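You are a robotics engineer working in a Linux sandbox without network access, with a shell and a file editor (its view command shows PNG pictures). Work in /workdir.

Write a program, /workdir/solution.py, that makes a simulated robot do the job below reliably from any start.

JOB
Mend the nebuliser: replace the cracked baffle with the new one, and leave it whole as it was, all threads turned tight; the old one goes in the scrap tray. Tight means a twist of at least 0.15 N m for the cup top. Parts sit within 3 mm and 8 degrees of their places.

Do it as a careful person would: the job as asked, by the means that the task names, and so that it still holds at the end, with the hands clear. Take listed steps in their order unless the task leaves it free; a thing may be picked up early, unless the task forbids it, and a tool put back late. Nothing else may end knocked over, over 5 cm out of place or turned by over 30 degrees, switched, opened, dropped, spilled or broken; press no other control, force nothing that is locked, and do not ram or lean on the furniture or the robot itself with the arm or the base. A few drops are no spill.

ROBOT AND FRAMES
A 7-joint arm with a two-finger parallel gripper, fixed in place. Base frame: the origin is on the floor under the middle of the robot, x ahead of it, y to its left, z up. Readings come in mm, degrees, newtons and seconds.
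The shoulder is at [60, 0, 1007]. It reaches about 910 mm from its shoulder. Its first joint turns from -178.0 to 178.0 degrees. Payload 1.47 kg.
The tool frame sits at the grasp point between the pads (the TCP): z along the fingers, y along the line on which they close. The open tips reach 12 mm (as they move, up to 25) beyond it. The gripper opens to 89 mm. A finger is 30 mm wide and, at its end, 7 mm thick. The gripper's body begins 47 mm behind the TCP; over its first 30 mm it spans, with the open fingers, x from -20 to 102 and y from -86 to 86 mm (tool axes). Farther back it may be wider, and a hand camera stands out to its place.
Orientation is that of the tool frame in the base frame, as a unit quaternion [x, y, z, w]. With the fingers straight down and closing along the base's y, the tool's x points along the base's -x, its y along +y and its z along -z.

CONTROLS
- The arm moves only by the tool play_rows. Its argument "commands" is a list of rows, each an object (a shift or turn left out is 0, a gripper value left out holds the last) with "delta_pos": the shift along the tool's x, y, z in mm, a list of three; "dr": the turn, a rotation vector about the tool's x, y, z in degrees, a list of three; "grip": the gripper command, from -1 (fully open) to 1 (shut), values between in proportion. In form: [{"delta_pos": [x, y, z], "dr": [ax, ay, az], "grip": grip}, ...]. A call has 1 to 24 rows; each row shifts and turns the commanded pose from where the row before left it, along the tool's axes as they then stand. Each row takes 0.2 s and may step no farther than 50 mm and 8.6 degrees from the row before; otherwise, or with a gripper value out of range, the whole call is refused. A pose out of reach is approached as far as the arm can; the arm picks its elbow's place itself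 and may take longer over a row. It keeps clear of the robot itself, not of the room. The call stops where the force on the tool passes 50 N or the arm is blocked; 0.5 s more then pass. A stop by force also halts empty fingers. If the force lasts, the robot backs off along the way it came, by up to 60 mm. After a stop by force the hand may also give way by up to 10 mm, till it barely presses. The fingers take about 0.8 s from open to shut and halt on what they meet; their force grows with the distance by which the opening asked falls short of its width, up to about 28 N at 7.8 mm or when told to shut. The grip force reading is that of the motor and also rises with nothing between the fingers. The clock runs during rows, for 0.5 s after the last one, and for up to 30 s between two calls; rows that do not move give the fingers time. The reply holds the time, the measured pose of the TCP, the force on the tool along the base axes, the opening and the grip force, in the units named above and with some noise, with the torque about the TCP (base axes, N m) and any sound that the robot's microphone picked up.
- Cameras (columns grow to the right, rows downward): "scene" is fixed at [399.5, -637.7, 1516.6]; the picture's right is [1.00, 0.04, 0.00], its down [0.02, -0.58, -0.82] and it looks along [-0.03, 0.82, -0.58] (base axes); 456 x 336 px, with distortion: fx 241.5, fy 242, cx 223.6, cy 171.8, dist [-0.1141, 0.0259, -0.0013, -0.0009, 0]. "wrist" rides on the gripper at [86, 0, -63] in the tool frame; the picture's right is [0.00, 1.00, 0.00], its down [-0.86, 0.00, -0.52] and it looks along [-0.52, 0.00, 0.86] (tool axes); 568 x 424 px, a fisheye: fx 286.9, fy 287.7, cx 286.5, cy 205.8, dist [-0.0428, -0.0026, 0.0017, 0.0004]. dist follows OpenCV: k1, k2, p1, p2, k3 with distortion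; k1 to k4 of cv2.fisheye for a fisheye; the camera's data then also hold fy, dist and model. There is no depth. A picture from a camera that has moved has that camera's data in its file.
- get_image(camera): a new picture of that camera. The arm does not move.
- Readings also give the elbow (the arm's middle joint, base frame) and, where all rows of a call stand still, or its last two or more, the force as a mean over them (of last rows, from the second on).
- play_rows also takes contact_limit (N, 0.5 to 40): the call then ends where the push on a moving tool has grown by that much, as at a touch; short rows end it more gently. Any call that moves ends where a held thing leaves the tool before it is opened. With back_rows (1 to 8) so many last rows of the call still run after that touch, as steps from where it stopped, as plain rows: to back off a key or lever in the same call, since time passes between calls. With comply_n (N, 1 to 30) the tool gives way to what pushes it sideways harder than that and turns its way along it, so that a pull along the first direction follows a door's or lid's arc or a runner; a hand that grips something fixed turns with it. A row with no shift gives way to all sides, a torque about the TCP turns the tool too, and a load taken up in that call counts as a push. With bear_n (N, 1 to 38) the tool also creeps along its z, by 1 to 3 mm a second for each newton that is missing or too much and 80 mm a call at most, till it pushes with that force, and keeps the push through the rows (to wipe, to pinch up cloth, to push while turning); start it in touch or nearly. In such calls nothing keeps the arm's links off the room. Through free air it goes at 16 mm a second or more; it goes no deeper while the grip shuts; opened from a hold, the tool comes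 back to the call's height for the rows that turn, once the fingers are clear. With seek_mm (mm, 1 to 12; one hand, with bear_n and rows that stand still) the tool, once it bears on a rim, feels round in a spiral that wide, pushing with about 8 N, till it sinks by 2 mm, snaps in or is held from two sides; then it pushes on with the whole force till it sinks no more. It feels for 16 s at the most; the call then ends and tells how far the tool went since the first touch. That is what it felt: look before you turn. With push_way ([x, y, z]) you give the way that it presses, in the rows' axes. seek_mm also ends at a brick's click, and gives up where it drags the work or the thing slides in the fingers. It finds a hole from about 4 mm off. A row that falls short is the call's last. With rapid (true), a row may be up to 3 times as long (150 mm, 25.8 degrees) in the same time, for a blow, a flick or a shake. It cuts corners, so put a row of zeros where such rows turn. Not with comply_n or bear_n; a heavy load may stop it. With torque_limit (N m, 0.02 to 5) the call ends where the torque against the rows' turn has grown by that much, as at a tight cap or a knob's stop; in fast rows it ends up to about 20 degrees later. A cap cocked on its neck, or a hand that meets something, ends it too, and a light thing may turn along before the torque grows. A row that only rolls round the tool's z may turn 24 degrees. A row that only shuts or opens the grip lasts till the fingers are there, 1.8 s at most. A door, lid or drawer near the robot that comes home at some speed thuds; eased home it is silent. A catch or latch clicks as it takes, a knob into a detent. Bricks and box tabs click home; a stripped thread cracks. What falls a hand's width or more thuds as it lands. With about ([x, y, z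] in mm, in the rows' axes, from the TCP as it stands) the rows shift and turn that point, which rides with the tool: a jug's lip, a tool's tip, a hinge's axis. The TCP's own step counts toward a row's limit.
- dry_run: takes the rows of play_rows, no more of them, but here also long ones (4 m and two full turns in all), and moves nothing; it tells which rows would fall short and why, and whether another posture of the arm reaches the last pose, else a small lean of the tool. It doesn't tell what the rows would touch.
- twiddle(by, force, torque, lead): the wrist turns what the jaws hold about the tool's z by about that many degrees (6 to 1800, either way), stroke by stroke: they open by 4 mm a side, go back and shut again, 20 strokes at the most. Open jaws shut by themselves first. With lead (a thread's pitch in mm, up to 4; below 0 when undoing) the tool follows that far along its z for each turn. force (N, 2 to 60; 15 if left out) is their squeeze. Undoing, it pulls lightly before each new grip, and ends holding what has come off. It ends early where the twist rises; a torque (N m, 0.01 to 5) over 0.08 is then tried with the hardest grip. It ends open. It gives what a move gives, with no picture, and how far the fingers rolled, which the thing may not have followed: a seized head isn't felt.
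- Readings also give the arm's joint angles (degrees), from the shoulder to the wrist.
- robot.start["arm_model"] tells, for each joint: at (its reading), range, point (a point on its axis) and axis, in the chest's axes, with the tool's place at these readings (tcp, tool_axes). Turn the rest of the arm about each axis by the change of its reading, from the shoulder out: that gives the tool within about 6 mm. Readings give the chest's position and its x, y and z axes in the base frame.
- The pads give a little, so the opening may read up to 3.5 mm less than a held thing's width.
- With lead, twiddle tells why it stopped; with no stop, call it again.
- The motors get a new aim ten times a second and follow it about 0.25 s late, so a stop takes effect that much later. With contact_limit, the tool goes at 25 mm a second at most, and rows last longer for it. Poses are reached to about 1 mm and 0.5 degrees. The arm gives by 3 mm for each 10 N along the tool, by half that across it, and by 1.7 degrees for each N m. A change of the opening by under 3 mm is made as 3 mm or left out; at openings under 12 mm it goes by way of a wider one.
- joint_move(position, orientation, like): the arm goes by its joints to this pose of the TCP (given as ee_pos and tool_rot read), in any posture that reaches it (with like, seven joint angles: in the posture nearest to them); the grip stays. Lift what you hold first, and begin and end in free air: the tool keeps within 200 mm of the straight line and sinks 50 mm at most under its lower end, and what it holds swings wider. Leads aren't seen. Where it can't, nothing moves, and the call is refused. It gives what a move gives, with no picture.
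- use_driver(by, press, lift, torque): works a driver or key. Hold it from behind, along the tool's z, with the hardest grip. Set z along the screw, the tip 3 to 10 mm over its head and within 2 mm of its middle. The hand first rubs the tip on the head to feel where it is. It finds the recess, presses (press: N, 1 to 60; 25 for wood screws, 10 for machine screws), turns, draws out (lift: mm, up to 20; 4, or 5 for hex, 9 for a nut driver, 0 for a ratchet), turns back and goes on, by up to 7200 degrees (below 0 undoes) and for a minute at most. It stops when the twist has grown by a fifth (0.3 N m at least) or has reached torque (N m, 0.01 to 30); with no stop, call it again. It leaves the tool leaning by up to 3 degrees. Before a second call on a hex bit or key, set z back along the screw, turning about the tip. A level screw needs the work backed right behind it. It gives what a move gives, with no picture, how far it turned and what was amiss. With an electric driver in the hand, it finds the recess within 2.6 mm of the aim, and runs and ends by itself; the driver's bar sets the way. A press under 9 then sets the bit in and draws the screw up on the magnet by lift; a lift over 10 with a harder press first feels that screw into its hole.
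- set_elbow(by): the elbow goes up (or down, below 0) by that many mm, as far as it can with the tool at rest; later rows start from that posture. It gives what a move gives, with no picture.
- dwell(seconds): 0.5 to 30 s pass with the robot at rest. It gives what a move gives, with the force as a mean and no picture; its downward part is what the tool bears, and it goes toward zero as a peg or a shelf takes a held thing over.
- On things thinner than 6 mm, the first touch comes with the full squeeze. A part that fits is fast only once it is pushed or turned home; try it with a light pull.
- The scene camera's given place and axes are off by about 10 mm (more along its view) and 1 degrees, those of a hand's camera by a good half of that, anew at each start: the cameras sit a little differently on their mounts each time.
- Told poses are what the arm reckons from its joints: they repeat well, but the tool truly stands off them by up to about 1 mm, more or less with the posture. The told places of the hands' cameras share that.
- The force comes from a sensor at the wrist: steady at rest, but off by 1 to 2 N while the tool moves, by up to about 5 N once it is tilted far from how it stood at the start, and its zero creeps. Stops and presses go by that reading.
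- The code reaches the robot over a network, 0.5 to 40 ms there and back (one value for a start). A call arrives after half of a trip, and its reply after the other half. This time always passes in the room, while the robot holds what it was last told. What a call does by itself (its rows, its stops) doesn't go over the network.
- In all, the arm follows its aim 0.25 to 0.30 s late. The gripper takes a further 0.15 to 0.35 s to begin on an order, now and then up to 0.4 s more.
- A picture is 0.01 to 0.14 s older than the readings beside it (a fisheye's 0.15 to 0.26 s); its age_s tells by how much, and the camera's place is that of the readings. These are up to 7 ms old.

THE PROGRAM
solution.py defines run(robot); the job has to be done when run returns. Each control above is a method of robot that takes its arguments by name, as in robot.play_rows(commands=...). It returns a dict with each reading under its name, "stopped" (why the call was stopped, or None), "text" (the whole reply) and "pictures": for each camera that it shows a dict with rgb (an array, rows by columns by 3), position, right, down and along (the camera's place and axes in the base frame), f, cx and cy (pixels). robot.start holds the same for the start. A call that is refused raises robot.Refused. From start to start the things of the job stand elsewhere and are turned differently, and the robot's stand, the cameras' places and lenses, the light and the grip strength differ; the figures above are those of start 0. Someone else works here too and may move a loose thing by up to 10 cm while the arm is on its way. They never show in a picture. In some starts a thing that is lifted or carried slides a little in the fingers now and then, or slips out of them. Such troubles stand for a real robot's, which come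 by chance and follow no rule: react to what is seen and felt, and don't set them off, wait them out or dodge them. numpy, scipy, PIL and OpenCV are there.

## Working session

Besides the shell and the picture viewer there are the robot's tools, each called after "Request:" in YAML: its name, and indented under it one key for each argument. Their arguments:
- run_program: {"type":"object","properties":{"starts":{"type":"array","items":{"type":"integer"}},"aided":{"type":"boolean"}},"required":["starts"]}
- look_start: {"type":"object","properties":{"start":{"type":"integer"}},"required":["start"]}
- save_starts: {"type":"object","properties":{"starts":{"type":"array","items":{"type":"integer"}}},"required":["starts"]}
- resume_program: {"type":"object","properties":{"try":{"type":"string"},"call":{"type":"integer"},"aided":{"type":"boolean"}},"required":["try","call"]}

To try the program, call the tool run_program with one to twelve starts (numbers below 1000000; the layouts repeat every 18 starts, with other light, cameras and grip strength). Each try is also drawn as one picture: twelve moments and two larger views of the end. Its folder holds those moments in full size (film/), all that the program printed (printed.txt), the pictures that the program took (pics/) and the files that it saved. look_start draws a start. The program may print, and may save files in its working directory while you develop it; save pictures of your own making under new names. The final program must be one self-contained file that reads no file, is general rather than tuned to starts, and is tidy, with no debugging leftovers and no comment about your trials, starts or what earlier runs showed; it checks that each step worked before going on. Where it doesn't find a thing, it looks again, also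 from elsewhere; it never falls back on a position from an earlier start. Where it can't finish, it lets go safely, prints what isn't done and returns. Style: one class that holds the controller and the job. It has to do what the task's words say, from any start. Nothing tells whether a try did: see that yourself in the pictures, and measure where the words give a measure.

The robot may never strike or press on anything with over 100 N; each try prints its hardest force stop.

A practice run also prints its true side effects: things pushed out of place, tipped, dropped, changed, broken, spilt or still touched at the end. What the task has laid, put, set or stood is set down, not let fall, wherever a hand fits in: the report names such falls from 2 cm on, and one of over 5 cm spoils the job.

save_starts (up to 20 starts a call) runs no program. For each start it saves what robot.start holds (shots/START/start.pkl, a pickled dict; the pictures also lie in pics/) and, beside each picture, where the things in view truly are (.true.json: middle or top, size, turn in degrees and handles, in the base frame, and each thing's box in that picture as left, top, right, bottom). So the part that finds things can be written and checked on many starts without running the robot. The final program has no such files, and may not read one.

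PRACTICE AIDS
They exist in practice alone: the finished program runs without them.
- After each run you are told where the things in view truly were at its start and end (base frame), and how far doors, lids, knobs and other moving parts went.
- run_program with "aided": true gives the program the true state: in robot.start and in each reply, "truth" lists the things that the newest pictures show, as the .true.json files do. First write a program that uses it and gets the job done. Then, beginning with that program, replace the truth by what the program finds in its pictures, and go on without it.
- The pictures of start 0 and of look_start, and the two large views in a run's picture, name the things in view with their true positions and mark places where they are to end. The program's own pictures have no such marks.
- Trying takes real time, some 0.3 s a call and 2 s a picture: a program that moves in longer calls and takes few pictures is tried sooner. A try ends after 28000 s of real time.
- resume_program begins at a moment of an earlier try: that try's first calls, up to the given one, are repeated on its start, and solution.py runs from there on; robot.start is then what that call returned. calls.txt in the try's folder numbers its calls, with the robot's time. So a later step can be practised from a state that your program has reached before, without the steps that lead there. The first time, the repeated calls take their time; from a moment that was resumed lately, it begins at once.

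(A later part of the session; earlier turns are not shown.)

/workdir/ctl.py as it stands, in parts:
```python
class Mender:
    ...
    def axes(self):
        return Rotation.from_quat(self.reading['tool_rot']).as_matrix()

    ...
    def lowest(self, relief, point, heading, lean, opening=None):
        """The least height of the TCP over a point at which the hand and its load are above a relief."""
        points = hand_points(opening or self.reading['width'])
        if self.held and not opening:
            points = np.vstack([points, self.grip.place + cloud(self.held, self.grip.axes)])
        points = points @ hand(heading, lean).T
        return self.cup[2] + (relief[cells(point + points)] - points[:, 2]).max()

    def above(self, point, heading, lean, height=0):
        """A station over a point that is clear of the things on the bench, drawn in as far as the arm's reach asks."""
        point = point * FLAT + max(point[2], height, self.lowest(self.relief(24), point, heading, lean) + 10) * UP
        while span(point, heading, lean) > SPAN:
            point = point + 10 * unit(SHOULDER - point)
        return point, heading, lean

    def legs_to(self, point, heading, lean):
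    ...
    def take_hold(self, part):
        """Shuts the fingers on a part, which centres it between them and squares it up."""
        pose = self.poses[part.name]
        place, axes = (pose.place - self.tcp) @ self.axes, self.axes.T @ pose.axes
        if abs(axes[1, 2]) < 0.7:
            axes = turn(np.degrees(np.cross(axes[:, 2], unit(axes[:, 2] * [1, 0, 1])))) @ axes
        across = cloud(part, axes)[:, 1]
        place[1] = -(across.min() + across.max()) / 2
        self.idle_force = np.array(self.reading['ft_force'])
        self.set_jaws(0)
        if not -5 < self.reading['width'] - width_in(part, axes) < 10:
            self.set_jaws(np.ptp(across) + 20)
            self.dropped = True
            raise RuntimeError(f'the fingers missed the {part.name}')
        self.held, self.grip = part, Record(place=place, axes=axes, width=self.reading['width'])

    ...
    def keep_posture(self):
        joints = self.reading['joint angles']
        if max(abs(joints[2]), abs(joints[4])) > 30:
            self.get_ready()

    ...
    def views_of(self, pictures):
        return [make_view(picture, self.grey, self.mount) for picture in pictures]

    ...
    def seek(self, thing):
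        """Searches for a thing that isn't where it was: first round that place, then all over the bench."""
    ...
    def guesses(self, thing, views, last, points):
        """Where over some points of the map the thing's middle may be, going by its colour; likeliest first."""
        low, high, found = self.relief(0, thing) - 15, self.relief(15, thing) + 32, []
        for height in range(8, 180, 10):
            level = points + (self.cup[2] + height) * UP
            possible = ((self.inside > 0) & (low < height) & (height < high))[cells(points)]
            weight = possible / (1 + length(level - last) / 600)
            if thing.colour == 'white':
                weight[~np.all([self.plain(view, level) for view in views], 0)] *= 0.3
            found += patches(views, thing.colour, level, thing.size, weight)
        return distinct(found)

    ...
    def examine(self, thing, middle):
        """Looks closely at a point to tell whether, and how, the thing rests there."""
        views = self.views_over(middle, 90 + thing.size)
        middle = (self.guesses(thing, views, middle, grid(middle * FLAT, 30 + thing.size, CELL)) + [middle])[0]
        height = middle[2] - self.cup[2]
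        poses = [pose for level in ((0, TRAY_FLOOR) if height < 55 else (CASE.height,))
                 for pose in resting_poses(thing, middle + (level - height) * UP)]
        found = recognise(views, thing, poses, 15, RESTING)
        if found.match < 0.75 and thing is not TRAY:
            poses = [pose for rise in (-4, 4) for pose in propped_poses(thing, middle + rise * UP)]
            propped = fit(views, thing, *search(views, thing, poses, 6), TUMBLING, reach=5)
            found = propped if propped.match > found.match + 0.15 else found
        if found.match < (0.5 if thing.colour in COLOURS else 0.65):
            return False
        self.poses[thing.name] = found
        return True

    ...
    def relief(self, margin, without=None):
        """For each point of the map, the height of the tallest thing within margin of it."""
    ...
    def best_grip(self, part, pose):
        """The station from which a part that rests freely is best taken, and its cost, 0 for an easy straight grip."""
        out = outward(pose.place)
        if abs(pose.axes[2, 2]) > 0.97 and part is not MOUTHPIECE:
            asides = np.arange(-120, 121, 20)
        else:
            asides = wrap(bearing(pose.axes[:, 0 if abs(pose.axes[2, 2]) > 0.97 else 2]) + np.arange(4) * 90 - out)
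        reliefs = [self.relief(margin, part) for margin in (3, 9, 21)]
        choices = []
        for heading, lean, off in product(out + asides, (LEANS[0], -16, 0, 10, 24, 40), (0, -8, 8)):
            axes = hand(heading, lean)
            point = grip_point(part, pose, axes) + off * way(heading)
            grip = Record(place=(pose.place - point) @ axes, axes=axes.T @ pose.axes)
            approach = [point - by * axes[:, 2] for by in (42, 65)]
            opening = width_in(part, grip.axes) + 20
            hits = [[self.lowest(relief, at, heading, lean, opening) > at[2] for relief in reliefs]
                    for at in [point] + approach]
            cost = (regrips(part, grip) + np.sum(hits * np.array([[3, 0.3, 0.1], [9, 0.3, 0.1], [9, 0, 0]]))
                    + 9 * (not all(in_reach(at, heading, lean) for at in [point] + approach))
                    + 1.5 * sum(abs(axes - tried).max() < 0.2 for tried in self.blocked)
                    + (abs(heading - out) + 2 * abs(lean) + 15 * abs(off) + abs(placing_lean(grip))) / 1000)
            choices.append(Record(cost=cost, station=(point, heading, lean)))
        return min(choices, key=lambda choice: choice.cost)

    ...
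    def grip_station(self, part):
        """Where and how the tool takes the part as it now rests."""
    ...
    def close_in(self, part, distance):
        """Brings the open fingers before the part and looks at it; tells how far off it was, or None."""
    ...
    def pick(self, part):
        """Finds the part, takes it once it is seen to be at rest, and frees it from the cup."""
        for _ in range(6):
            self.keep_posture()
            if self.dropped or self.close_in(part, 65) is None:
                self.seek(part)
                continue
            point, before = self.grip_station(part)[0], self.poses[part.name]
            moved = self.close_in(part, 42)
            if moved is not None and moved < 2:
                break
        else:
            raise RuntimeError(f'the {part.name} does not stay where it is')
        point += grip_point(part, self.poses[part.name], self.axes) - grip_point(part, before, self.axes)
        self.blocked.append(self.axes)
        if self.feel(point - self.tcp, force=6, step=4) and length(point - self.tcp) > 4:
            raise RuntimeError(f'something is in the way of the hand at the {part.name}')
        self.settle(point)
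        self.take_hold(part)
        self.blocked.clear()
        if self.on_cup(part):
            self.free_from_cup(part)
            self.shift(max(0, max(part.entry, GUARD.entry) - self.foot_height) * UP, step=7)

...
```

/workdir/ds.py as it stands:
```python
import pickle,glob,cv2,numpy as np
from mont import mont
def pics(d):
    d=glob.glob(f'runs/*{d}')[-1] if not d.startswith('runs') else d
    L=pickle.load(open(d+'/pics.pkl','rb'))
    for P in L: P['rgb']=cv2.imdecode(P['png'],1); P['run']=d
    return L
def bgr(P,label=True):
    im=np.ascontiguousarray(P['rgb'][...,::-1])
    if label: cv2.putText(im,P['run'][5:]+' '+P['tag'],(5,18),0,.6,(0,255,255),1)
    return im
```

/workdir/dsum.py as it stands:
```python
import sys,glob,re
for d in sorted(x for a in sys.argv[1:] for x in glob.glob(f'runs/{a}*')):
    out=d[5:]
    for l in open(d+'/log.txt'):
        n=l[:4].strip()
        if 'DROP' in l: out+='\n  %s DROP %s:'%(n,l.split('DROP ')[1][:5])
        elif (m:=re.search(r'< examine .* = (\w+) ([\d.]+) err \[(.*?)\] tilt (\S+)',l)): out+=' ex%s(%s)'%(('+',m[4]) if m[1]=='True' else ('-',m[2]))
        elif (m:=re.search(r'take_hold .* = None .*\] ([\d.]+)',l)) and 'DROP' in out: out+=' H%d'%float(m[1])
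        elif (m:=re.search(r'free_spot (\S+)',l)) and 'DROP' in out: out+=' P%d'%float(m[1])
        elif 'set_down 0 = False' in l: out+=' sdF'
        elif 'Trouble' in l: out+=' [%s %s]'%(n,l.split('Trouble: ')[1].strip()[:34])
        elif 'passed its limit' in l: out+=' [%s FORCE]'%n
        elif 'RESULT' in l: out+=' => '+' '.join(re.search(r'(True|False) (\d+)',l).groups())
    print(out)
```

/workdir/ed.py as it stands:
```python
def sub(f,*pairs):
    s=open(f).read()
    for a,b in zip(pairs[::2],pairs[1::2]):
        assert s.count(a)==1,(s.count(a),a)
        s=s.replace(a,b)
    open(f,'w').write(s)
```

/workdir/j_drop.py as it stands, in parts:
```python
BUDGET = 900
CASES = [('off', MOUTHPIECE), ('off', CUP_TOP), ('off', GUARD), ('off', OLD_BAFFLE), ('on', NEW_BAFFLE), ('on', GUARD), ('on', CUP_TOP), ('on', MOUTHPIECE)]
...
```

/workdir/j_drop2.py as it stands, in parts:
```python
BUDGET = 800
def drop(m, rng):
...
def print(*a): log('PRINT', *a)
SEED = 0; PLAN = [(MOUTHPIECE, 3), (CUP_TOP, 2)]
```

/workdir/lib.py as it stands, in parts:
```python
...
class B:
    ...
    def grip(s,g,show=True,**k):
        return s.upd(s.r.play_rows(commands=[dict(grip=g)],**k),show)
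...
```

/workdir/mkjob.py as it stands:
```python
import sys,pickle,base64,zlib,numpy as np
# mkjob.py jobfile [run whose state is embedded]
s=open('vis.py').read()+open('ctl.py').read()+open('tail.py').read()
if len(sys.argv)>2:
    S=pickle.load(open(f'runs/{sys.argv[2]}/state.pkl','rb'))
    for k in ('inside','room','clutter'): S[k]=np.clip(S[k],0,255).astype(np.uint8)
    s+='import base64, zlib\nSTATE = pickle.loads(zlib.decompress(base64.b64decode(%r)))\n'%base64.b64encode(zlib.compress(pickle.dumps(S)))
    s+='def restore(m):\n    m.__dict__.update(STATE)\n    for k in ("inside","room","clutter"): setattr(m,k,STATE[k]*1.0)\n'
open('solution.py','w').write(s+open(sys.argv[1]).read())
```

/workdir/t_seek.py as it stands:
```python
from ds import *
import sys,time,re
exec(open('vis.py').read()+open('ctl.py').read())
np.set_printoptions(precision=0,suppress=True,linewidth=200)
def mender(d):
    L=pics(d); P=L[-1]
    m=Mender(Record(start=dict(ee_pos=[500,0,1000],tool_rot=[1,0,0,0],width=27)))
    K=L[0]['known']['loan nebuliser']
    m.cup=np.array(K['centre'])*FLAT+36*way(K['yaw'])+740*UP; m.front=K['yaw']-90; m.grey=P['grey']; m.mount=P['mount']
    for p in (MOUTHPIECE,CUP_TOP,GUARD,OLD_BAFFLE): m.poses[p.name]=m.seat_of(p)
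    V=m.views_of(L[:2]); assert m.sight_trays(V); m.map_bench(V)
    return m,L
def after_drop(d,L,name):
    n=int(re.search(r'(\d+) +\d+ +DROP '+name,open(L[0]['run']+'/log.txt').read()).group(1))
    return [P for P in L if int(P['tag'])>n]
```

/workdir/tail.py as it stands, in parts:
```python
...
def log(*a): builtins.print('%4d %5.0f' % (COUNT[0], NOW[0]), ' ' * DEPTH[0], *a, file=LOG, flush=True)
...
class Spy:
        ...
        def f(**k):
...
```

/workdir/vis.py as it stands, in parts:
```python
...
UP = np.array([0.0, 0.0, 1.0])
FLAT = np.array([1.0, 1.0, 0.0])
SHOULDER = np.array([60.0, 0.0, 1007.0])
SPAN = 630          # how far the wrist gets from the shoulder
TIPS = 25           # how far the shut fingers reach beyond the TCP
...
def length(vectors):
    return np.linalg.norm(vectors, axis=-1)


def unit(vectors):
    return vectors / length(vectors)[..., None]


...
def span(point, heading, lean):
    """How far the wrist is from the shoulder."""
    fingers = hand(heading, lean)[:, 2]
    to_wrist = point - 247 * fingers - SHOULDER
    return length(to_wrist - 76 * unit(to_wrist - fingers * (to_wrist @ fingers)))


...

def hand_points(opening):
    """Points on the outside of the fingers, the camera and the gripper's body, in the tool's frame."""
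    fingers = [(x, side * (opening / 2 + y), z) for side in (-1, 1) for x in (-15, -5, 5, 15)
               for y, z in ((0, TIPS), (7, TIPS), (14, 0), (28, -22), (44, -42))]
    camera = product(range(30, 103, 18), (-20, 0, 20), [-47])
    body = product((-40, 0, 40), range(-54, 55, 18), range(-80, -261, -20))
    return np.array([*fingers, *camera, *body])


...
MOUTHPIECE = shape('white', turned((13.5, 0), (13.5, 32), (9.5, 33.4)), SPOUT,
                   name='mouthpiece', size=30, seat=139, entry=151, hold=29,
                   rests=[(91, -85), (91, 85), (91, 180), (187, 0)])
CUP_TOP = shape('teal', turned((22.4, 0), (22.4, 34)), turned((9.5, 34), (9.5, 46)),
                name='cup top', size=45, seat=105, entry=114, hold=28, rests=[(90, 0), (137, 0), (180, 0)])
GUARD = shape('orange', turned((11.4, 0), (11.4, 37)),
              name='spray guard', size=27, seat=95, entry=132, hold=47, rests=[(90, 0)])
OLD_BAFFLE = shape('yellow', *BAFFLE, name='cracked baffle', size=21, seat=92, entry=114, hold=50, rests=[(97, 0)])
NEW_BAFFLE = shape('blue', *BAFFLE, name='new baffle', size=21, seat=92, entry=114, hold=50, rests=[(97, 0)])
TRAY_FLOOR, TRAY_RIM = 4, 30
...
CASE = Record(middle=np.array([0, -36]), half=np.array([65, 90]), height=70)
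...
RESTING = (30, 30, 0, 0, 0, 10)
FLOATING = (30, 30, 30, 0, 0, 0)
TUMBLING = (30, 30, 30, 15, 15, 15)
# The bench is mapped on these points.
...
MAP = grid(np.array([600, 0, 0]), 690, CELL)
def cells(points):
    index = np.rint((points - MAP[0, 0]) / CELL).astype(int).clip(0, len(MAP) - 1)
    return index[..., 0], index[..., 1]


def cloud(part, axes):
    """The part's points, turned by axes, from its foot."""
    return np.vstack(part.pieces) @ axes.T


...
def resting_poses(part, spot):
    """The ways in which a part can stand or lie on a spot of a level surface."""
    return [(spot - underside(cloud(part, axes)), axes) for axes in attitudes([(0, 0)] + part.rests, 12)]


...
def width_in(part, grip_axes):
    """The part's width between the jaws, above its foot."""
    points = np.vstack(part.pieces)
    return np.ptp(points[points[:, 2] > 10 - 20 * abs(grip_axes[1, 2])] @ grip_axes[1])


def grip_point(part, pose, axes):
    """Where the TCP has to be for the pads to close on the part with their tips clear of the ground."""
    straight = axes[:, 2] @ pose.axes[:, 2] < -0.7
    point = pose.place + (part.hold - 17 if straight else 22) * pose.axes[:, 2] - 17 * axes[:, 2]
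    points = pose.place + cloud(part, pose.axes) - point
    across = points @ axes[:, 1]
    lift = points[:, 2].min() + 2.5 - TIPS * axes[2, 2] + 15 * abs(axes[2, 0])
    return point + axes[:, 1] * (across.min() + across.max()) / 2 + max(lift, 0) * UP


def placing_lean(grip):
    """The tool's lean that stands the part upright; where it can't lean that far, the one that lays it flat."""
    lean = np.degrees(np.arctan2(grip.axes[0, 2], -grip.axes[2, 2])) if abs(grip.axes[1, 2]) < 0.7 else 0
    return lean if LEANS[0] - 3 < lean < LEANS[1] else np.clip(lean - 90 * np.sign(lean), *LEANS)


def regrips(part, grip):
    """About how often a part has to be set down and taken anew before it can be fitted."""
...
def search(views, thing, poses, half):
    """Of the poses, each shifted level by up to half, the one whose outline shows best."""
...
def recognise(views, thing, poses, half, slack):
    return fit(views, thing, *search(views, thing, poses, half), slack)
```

View /workdir/pics/m.png

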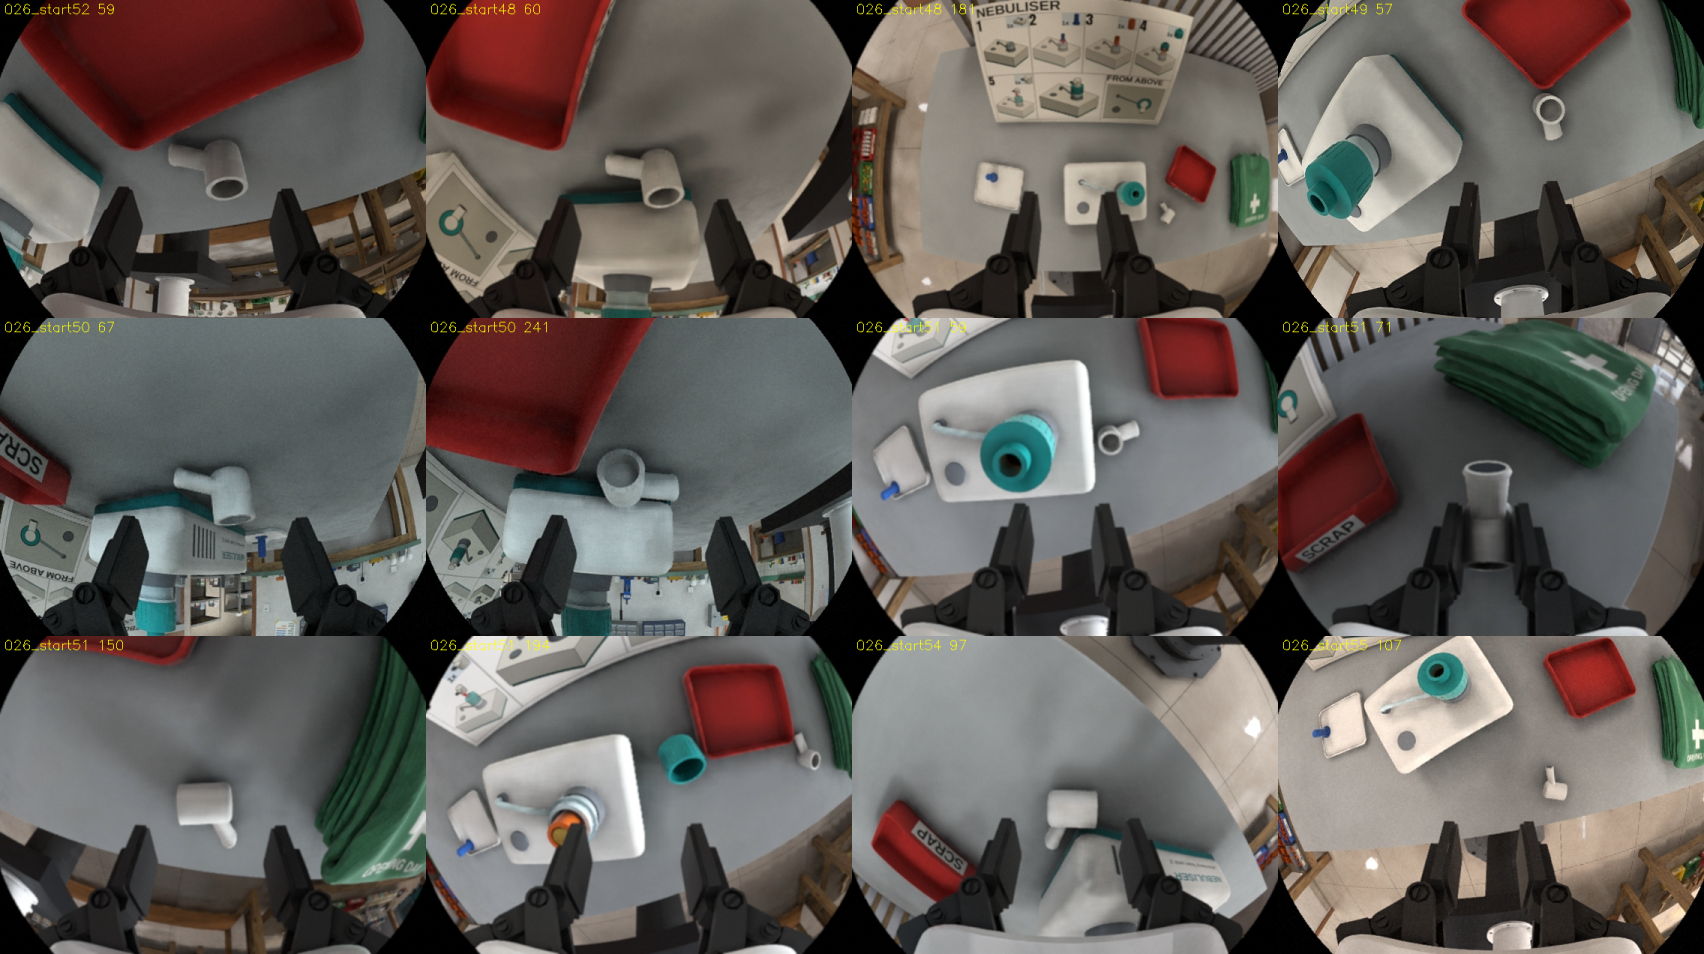

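```bash
cd /workdir && awk '$1>=176 && $1<=186' runs/026_start48/log.txt | cut -c1-260; python - <<'E'
from ed import sub
sub('vis.py','''    lift = points[:, 2].min() + 2.5 - TIPS * axes[2, 2] + 15 * abs(axes[2, 0])
''','''    lift = points[:, 2].min() + 2.5 - tips(width_in(part, axes.T @ pose.axes)) * axes[2, 2] + 15 * abs(axes[2, 0])
''',
'''def hand_points(opening):''','''def tips(opening):
    """How far the fingers reach beyond the TCP."""
    return TIPS - 13 * (opening / 89) ** 2


def hand_points(opening):''',
'for y, z in ((0, TIPS), (7, TIPS), (14, 0)','for y, z in ((0, tips(opening)), (7, tips(opening)), (14, 0)',
'''def placing_lean(grip):''','''def pinched(part, grip):
    """Whether the pads cover the part where it is widest."""
    points = grip.place + cloud(part, grip.axes)
    across = points[(abs(points[:, 0]) < 13) & (points[:, 2] < TIPS - 6), 1]
    return across.max(initial=0) - across.min(initial=0) > width_in(part, grip.axes) - 1


def placing_lean(grip):''',
'FLOATING = (30, 30, 30, 0, 0, 0)','FLOATING = (30, 30, 30, 0, 0, 0)\nLYING = (30, 30, 10, 0, 0, 10)')
sub('ctl.py','''            cost = (regrips(part, grip) + np.sum(hits * np.array([[3, 0.3, 0.1], [9, 0.3, 0.1], [9, 0, 0]]))
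''','''            cost = (regrips(part, grip) + 2 * (not pinched(part, grip))
                    + np.sum(hits * np.array([[3, 0.3, 0.1], [9, 0.3, 0.1], [9, 0, 0]]))
''',"if not -5 < self.reading['width']","if not -7.5 < self.reading['width']",
'''        height = middle[2] - self.cup[2]
        poses = [pose for level in ((0, TRAY_FLOOR) if height < 55 else (CASE.height,))
                 for pose in resting_poses(thing, middle + (level - height) * UP)]
        found = recognise(views, thing, poses, 15, RESTING)
''','''        level = self.cup[2] + (CASE.height if middle[2] > self.cup[2] + 55 else 0)
        poses = resting_poses(thing, middle * FLAT + (level + 1) * UP)
        found = fit(views, thing, *search(views, thing, poses, 18), LYING, reach=4)
''',
'''        for _ in range(6):
            self.keep_posture()
            if self.dropped or self.close_in(part, 65) is None:
                self.seek(part)
                continue
            point, before = self.grip_station(part)[0], self.poses[part.name]
            moved = self.close_in(part, 42)
            if moved is not None and moved < 2:
                break
''','''        hidden = False
        for _ in range(6):
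            self.keep_posture()
            if self.dropped or (self.close_in(part, 65) is None and not hidden):
                before = self.poses[part.name]
                self.seek(part)
                hidden = length(self.poses[part.name].place - before.place) < 3
                continue
            point, before = self.grip_station(part)[0], self.poses[part.name]
            moved = self.close_in(part, 42)
            if hidden if moved is None else moved < 2:
                break
''')
E
cat > t_ex.py <<'E'
exec(open('t_seek.py').read())
for d in sorted(glob.glob('runs/026*')):
    m,L=mender(d); T=open(d+'/log.txt').read(); out=[]
    for n,name,mid in re.findall(r'(\d+) +\d+ +< examine (mouthpiece|cup top) \[(.*?)\]',T)[:14]:
        part=MOUTHPIECE if name=='mouthpiece' else CUP_TOP; mid=np.array(mid.split(),float)
        P=[P for P in L if int(P['tag'])<=int(n)][-2:]; t=P[1]['known'][name]
        m.views_over=lambda *a: m.views_of(P)
        ms=[]; _f=fit
        def fit(*a,**k): f=_f(*a,**k); ms.append(f.match); return f
        r=m.examine(part,mid); fit=_f; pose=m.poses[name]; c=np.vstack(part.pieces); c=pose.place+pose.axes@((c.min(0)+c.max(0))/2)
        near=length(mid-t['centre'])<45
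        out.append(('N' if near else 'f')+'/'.join('%.2f'%x for x in ms)+('(%.0f z%.0f)'%(length(c-t['centre']),(c-t['centre'])[2]) if r else ''))
    print(d[5:],*out)
E
python t_ex.py
```

```text
 177   382     < guesses mouthpiece [view,view] [471.   96.  807.5] . = [[477.  102.  807.5],[426.   78.  817.5],[501.   90.  857.5]] 
 177   382    < examine mouthpiece [471.   96.  807.5] = False 0.25 err [ 43.2  36.8 116.5] tilt 92/0 yaw -20
 181   398    < guesses mouthpiece [view,view] [465.  -80.4 739.5] . = [[ 414.  -132.   757.5],[1089.   378.   757.5],[978.  246.  767.5]] 
 182   398     MOVED nebuliser leaflet [747.0, 90.0, 873.0] [858.0, 93.0, 883.0] -90.0 9
 182   405     # [855.1 245.  956.4] 33.1 ['stopped in row 16: the force on the tool passed its limit at 50 N (the readings are from after the stop); the commanded pose is now the measured one']
 183   406  PRINT Trouble: the arm was stopped on its way.
 184   407  > get_ready [  2  57  29  56 -33  33  12]
 185   407   MOVED nebuliser leaflet [858.0, 93.0, 883.0] [838.0, 93.0, 873.0] -90.0 0
 186   410  > pick mouthpiece [-2  0  2 90  0 89  0]
 186   410   > seek mouthpiece 
Still running in the background as job /tmp/bash_jobs.1000/9b8f2dc3cbae (pid 4393).
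```

```bash
cd /workdir && python - <<'E'
from ed import sub
sub('ctl.py','''        point = point * FLAT + max(point[2], height, self.lowest(self.relief(24), point, heading, lean) + 10) * UP
        while span(point, heading, lean) > SPAN:
            point = point + 10 * unit(SHOULDER - point)
        return point, heading, lean
''','''        relief = self.relief(24)
        for at in np.linspace(point * FLAT + max(point[2], height) * UP, SHOULDER, 60):
            at[2] = max(at[2], self.lowest(relief, at, heading, lean) + 10)
            if span(at, heading, lean) < SPAN:
                break
        return at, heading, lean
''',
'''            possible = ((self.inside > 0) & (low < height) & (height < high))[cells(points)]
''','''            possible = (within_reach & (low < height) & (height < high))[cells(points)]
''',
'''        for height in range(8, 180, 10):
''','''        within_reach = (self.inside > 0) & (length((MAP - SHOULDER) * FLAT) < 800)
        for height in range(8, 180, 10):
''')
E
```

```text
(no output)
```

```bash
tail -8 /tmp/bash_jobs.1000/9b8f2dc3cbae/stdout; tail -3 /tmp/bash_jobs.1000/9b8f2dc3cbae/stderr
```

```text
026_start48 N0.92(1 z1) N0.87(1 z1) N0.76(2 z2) f0.25/0.34 f0.23/0.16 f0.26/0.22 f0.23/0.22 f0.28/0.31 N0.76(2 z2) N0.92(1 z1) N0.85(2 z2) N0.76(1 z1)
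026_start49 N0.99(0 z0) N0.99(1 z1) N0.98(0 z0) N0.97(1 z1) N1.00(1 z0) N1.00(1 z1) N1.00(1 z1) N0.98(0 z0) N0.98(0 z0) N0.97(0 z-0) N0.98(1 z0) N0.98(0 z0) f0.32/0.32 N0.99(1 z1)
026_start50 f0.36/0.34 f0.35/0.30 N0.89(1 z1) N0.82(2 z2) N0.95(1 z1) N0.74/0.55(2 z2) N0.68/0.63(2 z1) N0.67/0.60(1 z1) N0.99(1 z0) N0.77(1 z0)
026_start51 N0.88(3 z3) N0.77(3 z3) f0.31/0.52 f0.38/0.31 f0.31/0.39 f0.36/0.38 f0.36/0.42 f0.29/0.35 f0.31/0.40 f0.25/0.20 N0.72/0.76(2 z2) N0.95(3 z3) N0.97(3 z2) N0.90(2 z2)
026_start52 N0.94(1 z0) N0.99(2 z2) f0.26/0.27 N0.89(1 z1) N0.85(1 z-0) N0.84(0 z0)
026_start53 N0.96(1 z-0) N0.94(1 z0) N0.99(1 z-0) N0.40/0.99(1 z1) N0.44/0.91(11 z-2) N0.81(1 z-0) N0.89(1 z1) N0.94(0 z-0)
026_start54 f0.32/0.32 f0.21/0.22 N0.71/0.52(1 z1) f0.61/0.55 N0.70/0.50(1 z1) f0.30/0.41 f0.21/0.30 f0.21/0.34 f0.44/0.34 f0.27/0.27 f0.33/0.24 f0.42/0.41 f0.26/0.35 f0.26/0.31
026_start55 N0.72/0.60(1 z0) N0.75/0.63(1 z0) f0.27/0.34 f0.25/0.33 f0.28/0.27 f0.25/0.29 f0.21/0.27 f0.35/0.29 f0.22/0.34 f0.41/0.36 N0.72/0.60(1 z0) N0.99(2 z1) f0.14/0.26 f0.15/0.12
```

```bash
cd /workdir && python - <<'E'
from ed import sub
sub('ctl.py','''        poses = resting_poses(thing, middle * FLAT + (level + 1) * UP)
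        found = fit(views, thing, *search(views, thing, poses, 18), LYING, reach=4)
''','''        poses = resting_poses(thing, middle * FLAT + level * UP)
        on_bench = self.room[cells(middle)] > 0 and thing is not NEW_BAFFLE
        found = fit(views, thing, *search(views, thing, poses, 18), RESTING if on_bench else LYING, reach=4)
''','else 0.65):','else 0.62):')
sub('j_drop2.py','SEED = 0; PLAN = [(MOUTHPIECE, 3), (CUP_TOP, 2)]','SEED = 1; PLAN = [(MOUTHPIECE, 3), (CUP_TOP, 1), (GUARD, 1), (OLD_BAFFLE, 2)]','BUDGET = 800','BUDGET = 900')
E
python mkjob.py j_drop2.py && python -c "import solution"
```

```text
(no output)
```

Request:
run_program:
  starts: [56,57,58,59,60,61,62,64]
  aided: true

```text
start 56: the program ran to its end; ended at 520 s after 326 calls; force stops 0; side effects: none; picture: runs/027_start56/film.png
truly, at the start (base frame, mm): loan nebuliser middle [414.0, -106.0, 797.0], turned -93.0 degrees; new baffle middle [485.0, 113.0, 764.0], turned -84.0 degrees; cup top middle [413.0, -141.0, 868.0], turned -93.0 degrees; mouthpiece middle [400.0, -140.0, 898.0], turned -93.0 degrees; scrap tray inside top [552.0, -327.0, 744.0], turned -77.0 degrees; white spares tray middle [485.0, 113.0, 744.0], turned -84.0 degrees
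truly, at the end (base frame, mm): loan nebuliser middle [414.0, -106.0, 797.0], turned -93.0 degrees; new baffle middle [485.0, 113.0, 764.0], turned -84.0 degrees; spray guard middle [540.0, -185.0, 758.0], turned -35.0 degrees; cup top middle [557.0, -114.0, 763.0], turned 141.0 degrees; mouthpiece middle [437.0, -344.0, 757.0], turned -164.0 degrees; cracked baffle middle [557.0, -24.0, 760.0], turned -40.0 degrees; scrap tray inside top [552.0, -327.0, 744.0], turned -77.0 degrees; white spares tray middle [485.0, 113.0, 744.0], turned -84.0 degrees; nebuliser leaflet middle [784.0, -34.0, 873.0], turned -94.0 degrees; scrap tray middle [552.0, -327.0, 755.0], turned -77.0 degrees

start 57: the program ran to its end; ended at 994 s after 530 calls; force stops 0; side effects: none; picture: runs/027_start57/film.png
truly, at the start (base frame, mm): loan nebuliser middle [695.0, 22.0, 797.0], turned -103.0 degrees; new baffle middle [694.0, 281.0, 764.0], turned -98.0 degrees; cup top middle [688.0, -12.0, 868.0], turned -103.0 degrees; mouthpiece middle [676.0, -9.0, 898.0], turned -103.0 degrees; scrap tray inside top [717.0, -186.0, 744.0], turned -88.0 degrees
truly, at the end (base frame, mm): loan nebuliser middle [695.0, 22.0, 797.0], turned -103.0 degrees; new baffle middle [694.0, 281.0, 764.0], turned -98.0 degrees; spray guard middle [577.0, -223.0, 758.0], turned -54.0 degrees; cup top middle [614.0, 173.0, 763.0], turned -37.0 degrees; mouthpiece middle [562.0, -143.0, 759.0], turned -148.0 degrees; cracked baffle middle [559.0, 84.0, 760.0], turned 124.0 degrees; scrap tray inside top [718.0, -186.0, 744.0], turned -88.0 degrees; white spares tray middle [694.0, 281.0, 744.0], turned -98.0 degrees; scrap tray middle [718.0, -186.0, 755.0], turned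 -88.0 degrees; nebuliser leaflet middle [968.0, -78.0, 873.0], turned -86.0 degrees

start 58: the program ran to its end; ended at 807 s after 360 calls; force stops 0; side effects: none; picture: runs/027_start58/film.png
truly, at the start (base frame, mm): loan nebuliser middle [507.0, 30.0, 797.0], turned -78.0 degrees; new baffle middle [561.0, 261.0, 764.0], turned 92.0 degrees; cup top middle [514.0, -4.0, 868.0], turned -78.0 degrees; mouthpiece middle [502.0, -7.0, 898.0], turned -78.0 degrees; scrap tray inside top [569.0, -209.0, 744.0], turned -118.0 degrees; scrap tray middle [569.0, -209.0, 755.0], turned -118.0 degrees
truly, at the end (base frame, mm): loan nebuliser middle [507.0, 30.0, 797.0], turned -78.0 degrees; new baffle middle [561.0, 261.0, 764.0], turned 92.0 degrees; spray guard middle [630.0, 100.0, 758.0], turned -102.0 degrees; cup top middle [631.0, -78.0, 763.0], turned 153.0 degrees; mouthpiece middle [480.0, -148.0, 752.0], turned 45.0 degrees; cracked baffle middle [415.0, -133.0, 760.0], turned -162.0 degrees; scrap tray inside top [569.0, -209.0, 744.0], turned -118.0 degrees; scrap tray middle [569.0, -209.0, 755.0], turned -118.0 degrees; green t-shirt middle [497.0, -463.0, 792.0], its own corners (two of the hem, then the upper outer ends) [[608.0, -438.0, 795.0], [604.0, -514.0, 789.0], [525.0, -530.0, 791.0], [528.0, -401.0, 792.0]], the middle of its top edge [609.0, -461.0, 791.0], 28% lying open; folded green t-shirt middle [515.0, -468.0, 750.0], turned -91.0 degrees; nebuliser leaflet middle [810.0, -21.0, 873.0], turned -89.0 degrees

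start 59: the program ran to its end; ended at 687 s after 400 calls; force stops 0; side effects: none; picture: runs/027_start59/film.png
truly, at the start (base frame, mm): loan nebuliser middle [689.0, 77.0, 797.0], turned -75.0 degrees; new baffle middle [595.0, 318.0, 764.0], turned 20.0 degrees; cup top middle [698.0, 43.0, 868.0], turned -75.0 degrees; mouthpiece middle [687.0, 40.0, 898.0], turned -75.0 degrees; scrap tray inside top [668.0, -164.0, 744.0], turned -81.0 degrees; white spares tray middle [626.0, 330.0, 744.0], turned -74.0 degrees
truly, at the end (base frame, mm): loan nebuliser middle [689.0, 77.0, 797.0], turned -75.0 degrees; new baffle middle [595.0, 318.0, 764.0], turned 20.0 degrees; spray guard middle [506.0, 138.0, 758.0], turned -157.0 degrees; cup top middle [541.0, 48.0, 763.0], turned -96.0 degrees; mouthpiece middle [583.0, -59.0, 752.0], turned 25.0 degrees; cracked baffle middle [559.0, 210.0, 760.0], turned 117.0 degrees; scrap tray inside top [668.0, -164.0, 744.0], turned -81.0 degrees; white spares tray middle [626.0, 330.0, 744.0], turned -74.0 degrees; nebuliser leaflet middle [903.0, 55.0, 873.0], turned -90.0 degrees; scrap tray middle [668.0, -164.0, 755.0], turned -81.0 degrees

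start 60: the program ran to its end; ended at 918 s after 465 calls; force stops 1, the hardest at 51 N; side effects: nb scrap was pushed out of place; nb scrap was dropped, not set down; picture: runs/027_start60/film.png
truly, at the start (base frame, mm): loan nebuliser middle [444.0, -62.0, 797.0], turned -122.0 degrees; new baffle middle [538.0, 184.0, 764.0], turned -32.0 degrees; cup top middle [425.0, -92.0, 868.0], turned -122.0 degrees; mouthpiece middle [415.0, -85.0, 898.0], turned -122.0 degrees; scrap tray inside top [495.0, -310.0, 744.0], turned -118.0 degrees; white spares tray middle [522.0, 178.0, 744.0], turned -67.0 degrees; nebuliser leaflet middle [734.0, -64.0, 873.0], turned -93.0 degrees
truly, at the end (base frame, mm): loan nebuliser middle [447.0, -48.0, 797.0], turned -117.0 degrees; new baffle middle [556.0, 183.0, 764.0], turned -33.0 degrees; spray guard middle [396.0, -223.0, 758.0], turned -110.0 degrees; cup top middle [415.0, 120.0, 763.0], turned -31.0 degrees; mouthpiece middle [516.0, 307.0, 752.0], turned 130.0 degrees; cracked baffle middle [342.0, 66.0, 760.0], turned 162.0 degrees; scrap tray inside top [598.0, -33.0, 744.0], turned -95.0 degrees; white spares tray middle [520.0, 182.0, 744.0], turned -68.0 degrees; scrap tray middle [598.0, -33.0, 755.0], turned -95.0 degrees; nebuliser leaflet middle [747.0, -67.0, 873.0], turned -94.0 degrees

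start 61: the program ran to its end; ended at 1027 s after 540 calls; force stops 0; side effects: none; picture: runs/027_start61/film.png
truly, at the start (base frame, mm): loan nebuliser middle [564.0, -87.0, 797.0], turned -68.0 degrees; new baffle middle [550.0, 167.0, 764.0], turned -23.0 degrees; cup top middle [577.0, -119.0, 868.0], turned -68.0 degrees; mouthpiece middle [566.0, -124.0, 898.0], turned -68.0 degrees; scrap tray inside top [558.0, -331.0, 744.0], turned -103.0 degrees
truly, at the end (base frame, mm): loan nebuliser middle [564.0, -87.0, 797.0], turned -68.0 degrees; new baffle middle [550.0, 167.0, 764.0], turned -23.0 degrees; spray guard middle [416.0, -94.0, 758.0], turned -98.0 degrees; cup top middle [487.0, 67.0, 763.0], turned 3.0 degrees; mouthpiece middle [448.0, -188.0, 759.0], turned -178.0 degrees; cracked baffle middle [433.0, -276.0, 760.0], turned 130.0 degrees; scrap tray inside top [558.0, -331.0, 744.0], turned -103.0 degrees; scrap tray middle [558.0, -331.0, 755.0], turned -103.0 degrees; green t-shirt middle [497.0, -563.0, 792.0], its own corners (two of the hem, then the upper outer ends) [[607.0, -538.0, 795.0], [604.0, -614.0, 789.0], [525.0, -630.0, 791.0], [528.0, -501.0, 792.0]], the middle of its top edge [609.0, -561.0, 791.0], 28% lying open; folded green t-shirt middle [516.0, -560.0, 771.0], turned -89.0 degrees; folded green t-shirt middle [515.0, -568.0, 750.0], turned -91.0 degrees; nebuliser leaflet middle [826.0, -169.0, 873.0], turned -85.0 degrees

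start 62: the program ran to its end; ended at 654 s after 342 calls; force stops 0; side effects: none; picture: runs/027_start62/film.png
truly, at the start (base frame, mm): loan nebuliser middle [527.0, -55.0, 797.0], turned -100.0 degrees; new baffle middle [611.0, 155.0, 764.0], turned 134.0 degrees; cup top middle [521.0, -90.0, 868.0], turned -100.0 degrees; mouthpiece middle [509.0, -87.0, 898.0], turned -100.0 degrees; scrap tray inside top [607.0, -301.0, 744.0], turned -67.0 degrees; scrap tray middle [607.0, -301.0, 755.0], turned -67.0 degrees; green t-shirt middle [547.0, -563.0, 792.0], its own corners (two of the hem, then the upper outer ends) [[657.0, -538.0, 795.0], [654.0, -614.0, 789.0], [575.0, -630.0, 791.0], [578.0, -501.0, 792.0]], the middle of its top edge [659.0, -561.0, 791.0], 28% lying open
truly, at the end (base frame, mm):

start 64: the program ran to its end; ended at 827 s after 440 calls; force stops 0; side effects: none; picture: runs/027_start64/film.png
truly, at the start (base frame, mm): loan nebuliser middle [600.0, -74.0, 797.0], turned -103.0 degrees; new baffle middle [544.0, 207.0, 764.0], turned -170.0 degrees; cup top middle [592.0, -108.0, 868.0], turned -103.0 degrees; mouthpiece middle [581.0, -106.0, 898.0], turned -103.0 degrees; scrap tray inside top [599.0, -286.0, 744.0], turned -98.0 degrees; green t-shirt middle [497.0, -563.0, 792.0], its own corners (two of the hem, then the upper outer ends) [[607.0, -538.0, 795.0], [604.0, -614.0, 789.0], [525.0, -630.0, 791.0], [528.0, -501.0, 792.0]], the middle of its top edge [609.0, -561.0, 791.0], 28% lying open; folded green t-shirt middle [516.0, -560.0, 771.0], turned -89.0 degrees; scrap tray middle [599.0, -286.0, 755.0], turned -98.0 degrees; folded green t-shirt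 middle [515.0, -568.0, 750.0], turned -91.0 degrees
truly, at the end (base frame, mm): loan nebuliser middle [600.0, -74.0, 797.0], turned -103.0 degrees; new baffle middle [544.0, 207.0, 764.0], turned -170.0 degrees; spray guard middle [451.0, -150.0, 758.0], turned 123.0 degrees; cup top middle [449.0, -23.0, 763.0], turned -173.0 degrees; mouthpiece middle [467.0, -223.0, 759.0], turned -34.0 degrees; cracked baffle middle [493.0, -39.0, 749.0], turned -68.0 degrees; scrap tray inside top [599.0, -286.0, 744.0], turned -98.0 degrees; white spares tray middle [566.0, 194.0, 744.0], turned -106.0 degrees; scrap tray middle [599.0, -286.0, 755.0], turned -98.0 degrees; nebuliser leaflet middle [841.0, -63.0, 873.0], turned -87.0 degrees
```

```bash
cd /workdir && python dsum.py 027
```

```text
027_start56
  44 DROP mouth: ex+(173/173) [76 the mouthpiece does not stay where] [101 the mouthpiece does not stay where] [126 the mouthpiece does not stay where] => False 80 H44 H43 H44
  156 DROP cup t: ex+(90/90) H46 P0 H43 P57 H44 => True 50 P0 H22
  233 DROP spray: ex+(0/0) H22 => True 16 P0 H14
  274 DROP crack: ex+(0/0) H14 => True 18
  297 DROP crack: ex+(0/0) H14 => True 18 P0
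027_start57
  42 DROP mouth: ex+(92/91) H34 P0 H50 P57 H26 => True 52
  99 DROP mouth: ex+(92/91) H50 P1 H50 P57 H26 => True 50
  154 DROP mouth: ex-(0.34) ex-(0.23) ex+(173/173) H50 P66 H50 P0 H50 P58 H26 => True 75 P0 H44 H44 H44
  268 DROP cup t: ex+(138/137) ex+(138/137) [316 the cup top does not stay where it] ex+(138/137) H55 P56 ex+(90/90) H45 P0 ex+(90/90) H44 P57 H44 => True 141 P0 H22
  434 DROP spray: ex+(0/0) H21 => True 17 P0 H14
  474 DROP crack: ex+(0/0) H14 => True 18
  499 DROP crack: ex+(0/0) H14 => True 20 P0
027_start58
  40 DROP mouth: ex-(0.34) ex-(0.62) ex-(0.28) ex-(0.30) ex-(0.28) ex-(0.40) ex-(0.38) ex-(0.29) ex-(0.28) [91 the mouthpiece is not to be found.] ex+(110/108) H27 P18 ex-(0.62) ex-(0.27) ex-(0.28) ex-(0.38) ex-(0.30) ex-(0.30) ex-(0.31) ex-(0.31) ex-(0.47) [170 the mouthpiece is not to be found.] ex+(92/91) [190 something is in the way of the han] => False 148 H44 H44 H44
  216 DROP cup t: ex+(0/0) ex+(0/0) H44 => True 27 P0 H22
  268 DROP spray: ex+(0/0) H21 => True 15 P0 H14
  308 DROP crack: ex+(0/0) H14 => True 15
  328 DROP crack: ex+(0/0) H14 => True 20 P0
027_start59
  43 DROP mouth: ex+(92/91) H34 P0 ex+(92/91) H50 P58 [98 the mouthpiece left the fingers.] ex+(50/51) [118 the fingers missed the mouthpiece.] ex+(50/51) [138 the fingers missed the mouthpiece.] => False 94 H44 H43 H44
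  169 DROP cup t: ex+(90/90) H44 P0 H43 P57 H43 => True 50 P0 H22
  244 DROP spray: ex+(0/0) H22 P24 H22 => True 35 P0 H14
  302 DROP crack: ex+(96/97) H22 P17 H14 P63 H14 => True 50
  357 DROP crack: ex+(0/0) H14 P24 H14 => True 33 P0
027_start60
  39 DROP mouth: ex-(0.44) ex+(173/173) [67 the fingers missed the mouthpiece.] ex+(173/173) H54 P66 ex+(92/91) H50 P0 H50 P58 H26 => True 107
  153 DROP mouth: ex-(0.30) ex+(92/91) H53 P58 ex-(0.44) [201 the arm was stopped on its way.] [205 FORCE] [206 the arm was stopped on its way.] ex-(0.40) ex-(0.56) ex-(0.46) [234 the mouthpiece is not to be found.] => False 78 [250 the cup top is not to be found.] H44 H43 H44
  275 DROP cup t: ex+(0/0) H44 => True 18 P0 H22
  321 DROP spray: ex+(0/0) H22 => True 18 P0 H14
  360 DROP crack: ex+(96/97) H22 P-22 H14 P64 H14 => True 53
  420 DROP crack: ex+(0/0) H14 P10 H14 => True 35 P0
027_start61
  44 DROP mouth: ex+(50/128) H26 P-14 ex+(92/91) H50 P-17 H50 P57 H26 => True 82
  135 DROP mouth: ex+(173/173) H50 P57 H50 P57 H26 => True 52
  193 DROP mouth: ex+(173/173) H26 P66 ex+(92/91) H50 P0 H50 P57 H26 => True 82 P0 H44 H44 H43
  315 DROP cup t: ex+(128/137) [332 something is in the way of the han] ex+(128/125) H44 P44 H44 P57 H44 => True 75 P0 H22
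  412 DROP spray: ex+(90/90) H37 P0 H21 P56 H21 => True 51 P0 H14
  485 DROP crack: ex+(0/0) H14 => True 16
  506 DROP crack: ex+(0/0) H14 => True 22 P0
027_start62
  42 DROP mouth: ex+(92/91) [64 the fingers missed the mouthpiece.] ex+(92/91) H50 P-16 H50 P58 H26 => True 72
  121 DROP mouth: ex+(173/173) [138 something is in the way of the han] [144 something is in the way of the han] [150 something is in the way of the han] => False 27 H44 H44 H43
  177 DROP cup t: ex+(90/90) H45 P0 H43 P57 H43 => True 52 P0 H22
  256 DROP spray: ex+(90/90) H21 P56 H21 => True 35 P0 H14
  312 DROP crack: ex+(0/97) H22 P-22 [339 the arm fell short of a pose.] [341 the arm fell short of a pose.] [342 the arm fell short of a pose.] => False 27
027_start64
  43 DROP mouth: ex+(173/173) H53 P57 H50 P58 H26 => True 56
  104 DROP mouth: ex+(173/173) H51 P-33 H50 P57 H50 P57 ex+(0/0) H26 => True 91
  201 DROP mouth: ex+(173/173) H53 P-33 H50 P0 H50 P58 H26 => True 62 P0 H44 H44 H44
  302 DROP cup t: ex+(90/90) H44 P57 H44 => True 36 P0 H22
  364 DROP spray: ex+(0/0) H22 => True 17 P0 H14
  404 DROP crack: ex+(96/97) [423 something is in the way of the han] [432 something is in the way of the han] [439 something is in the way of the han] => False 33
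```

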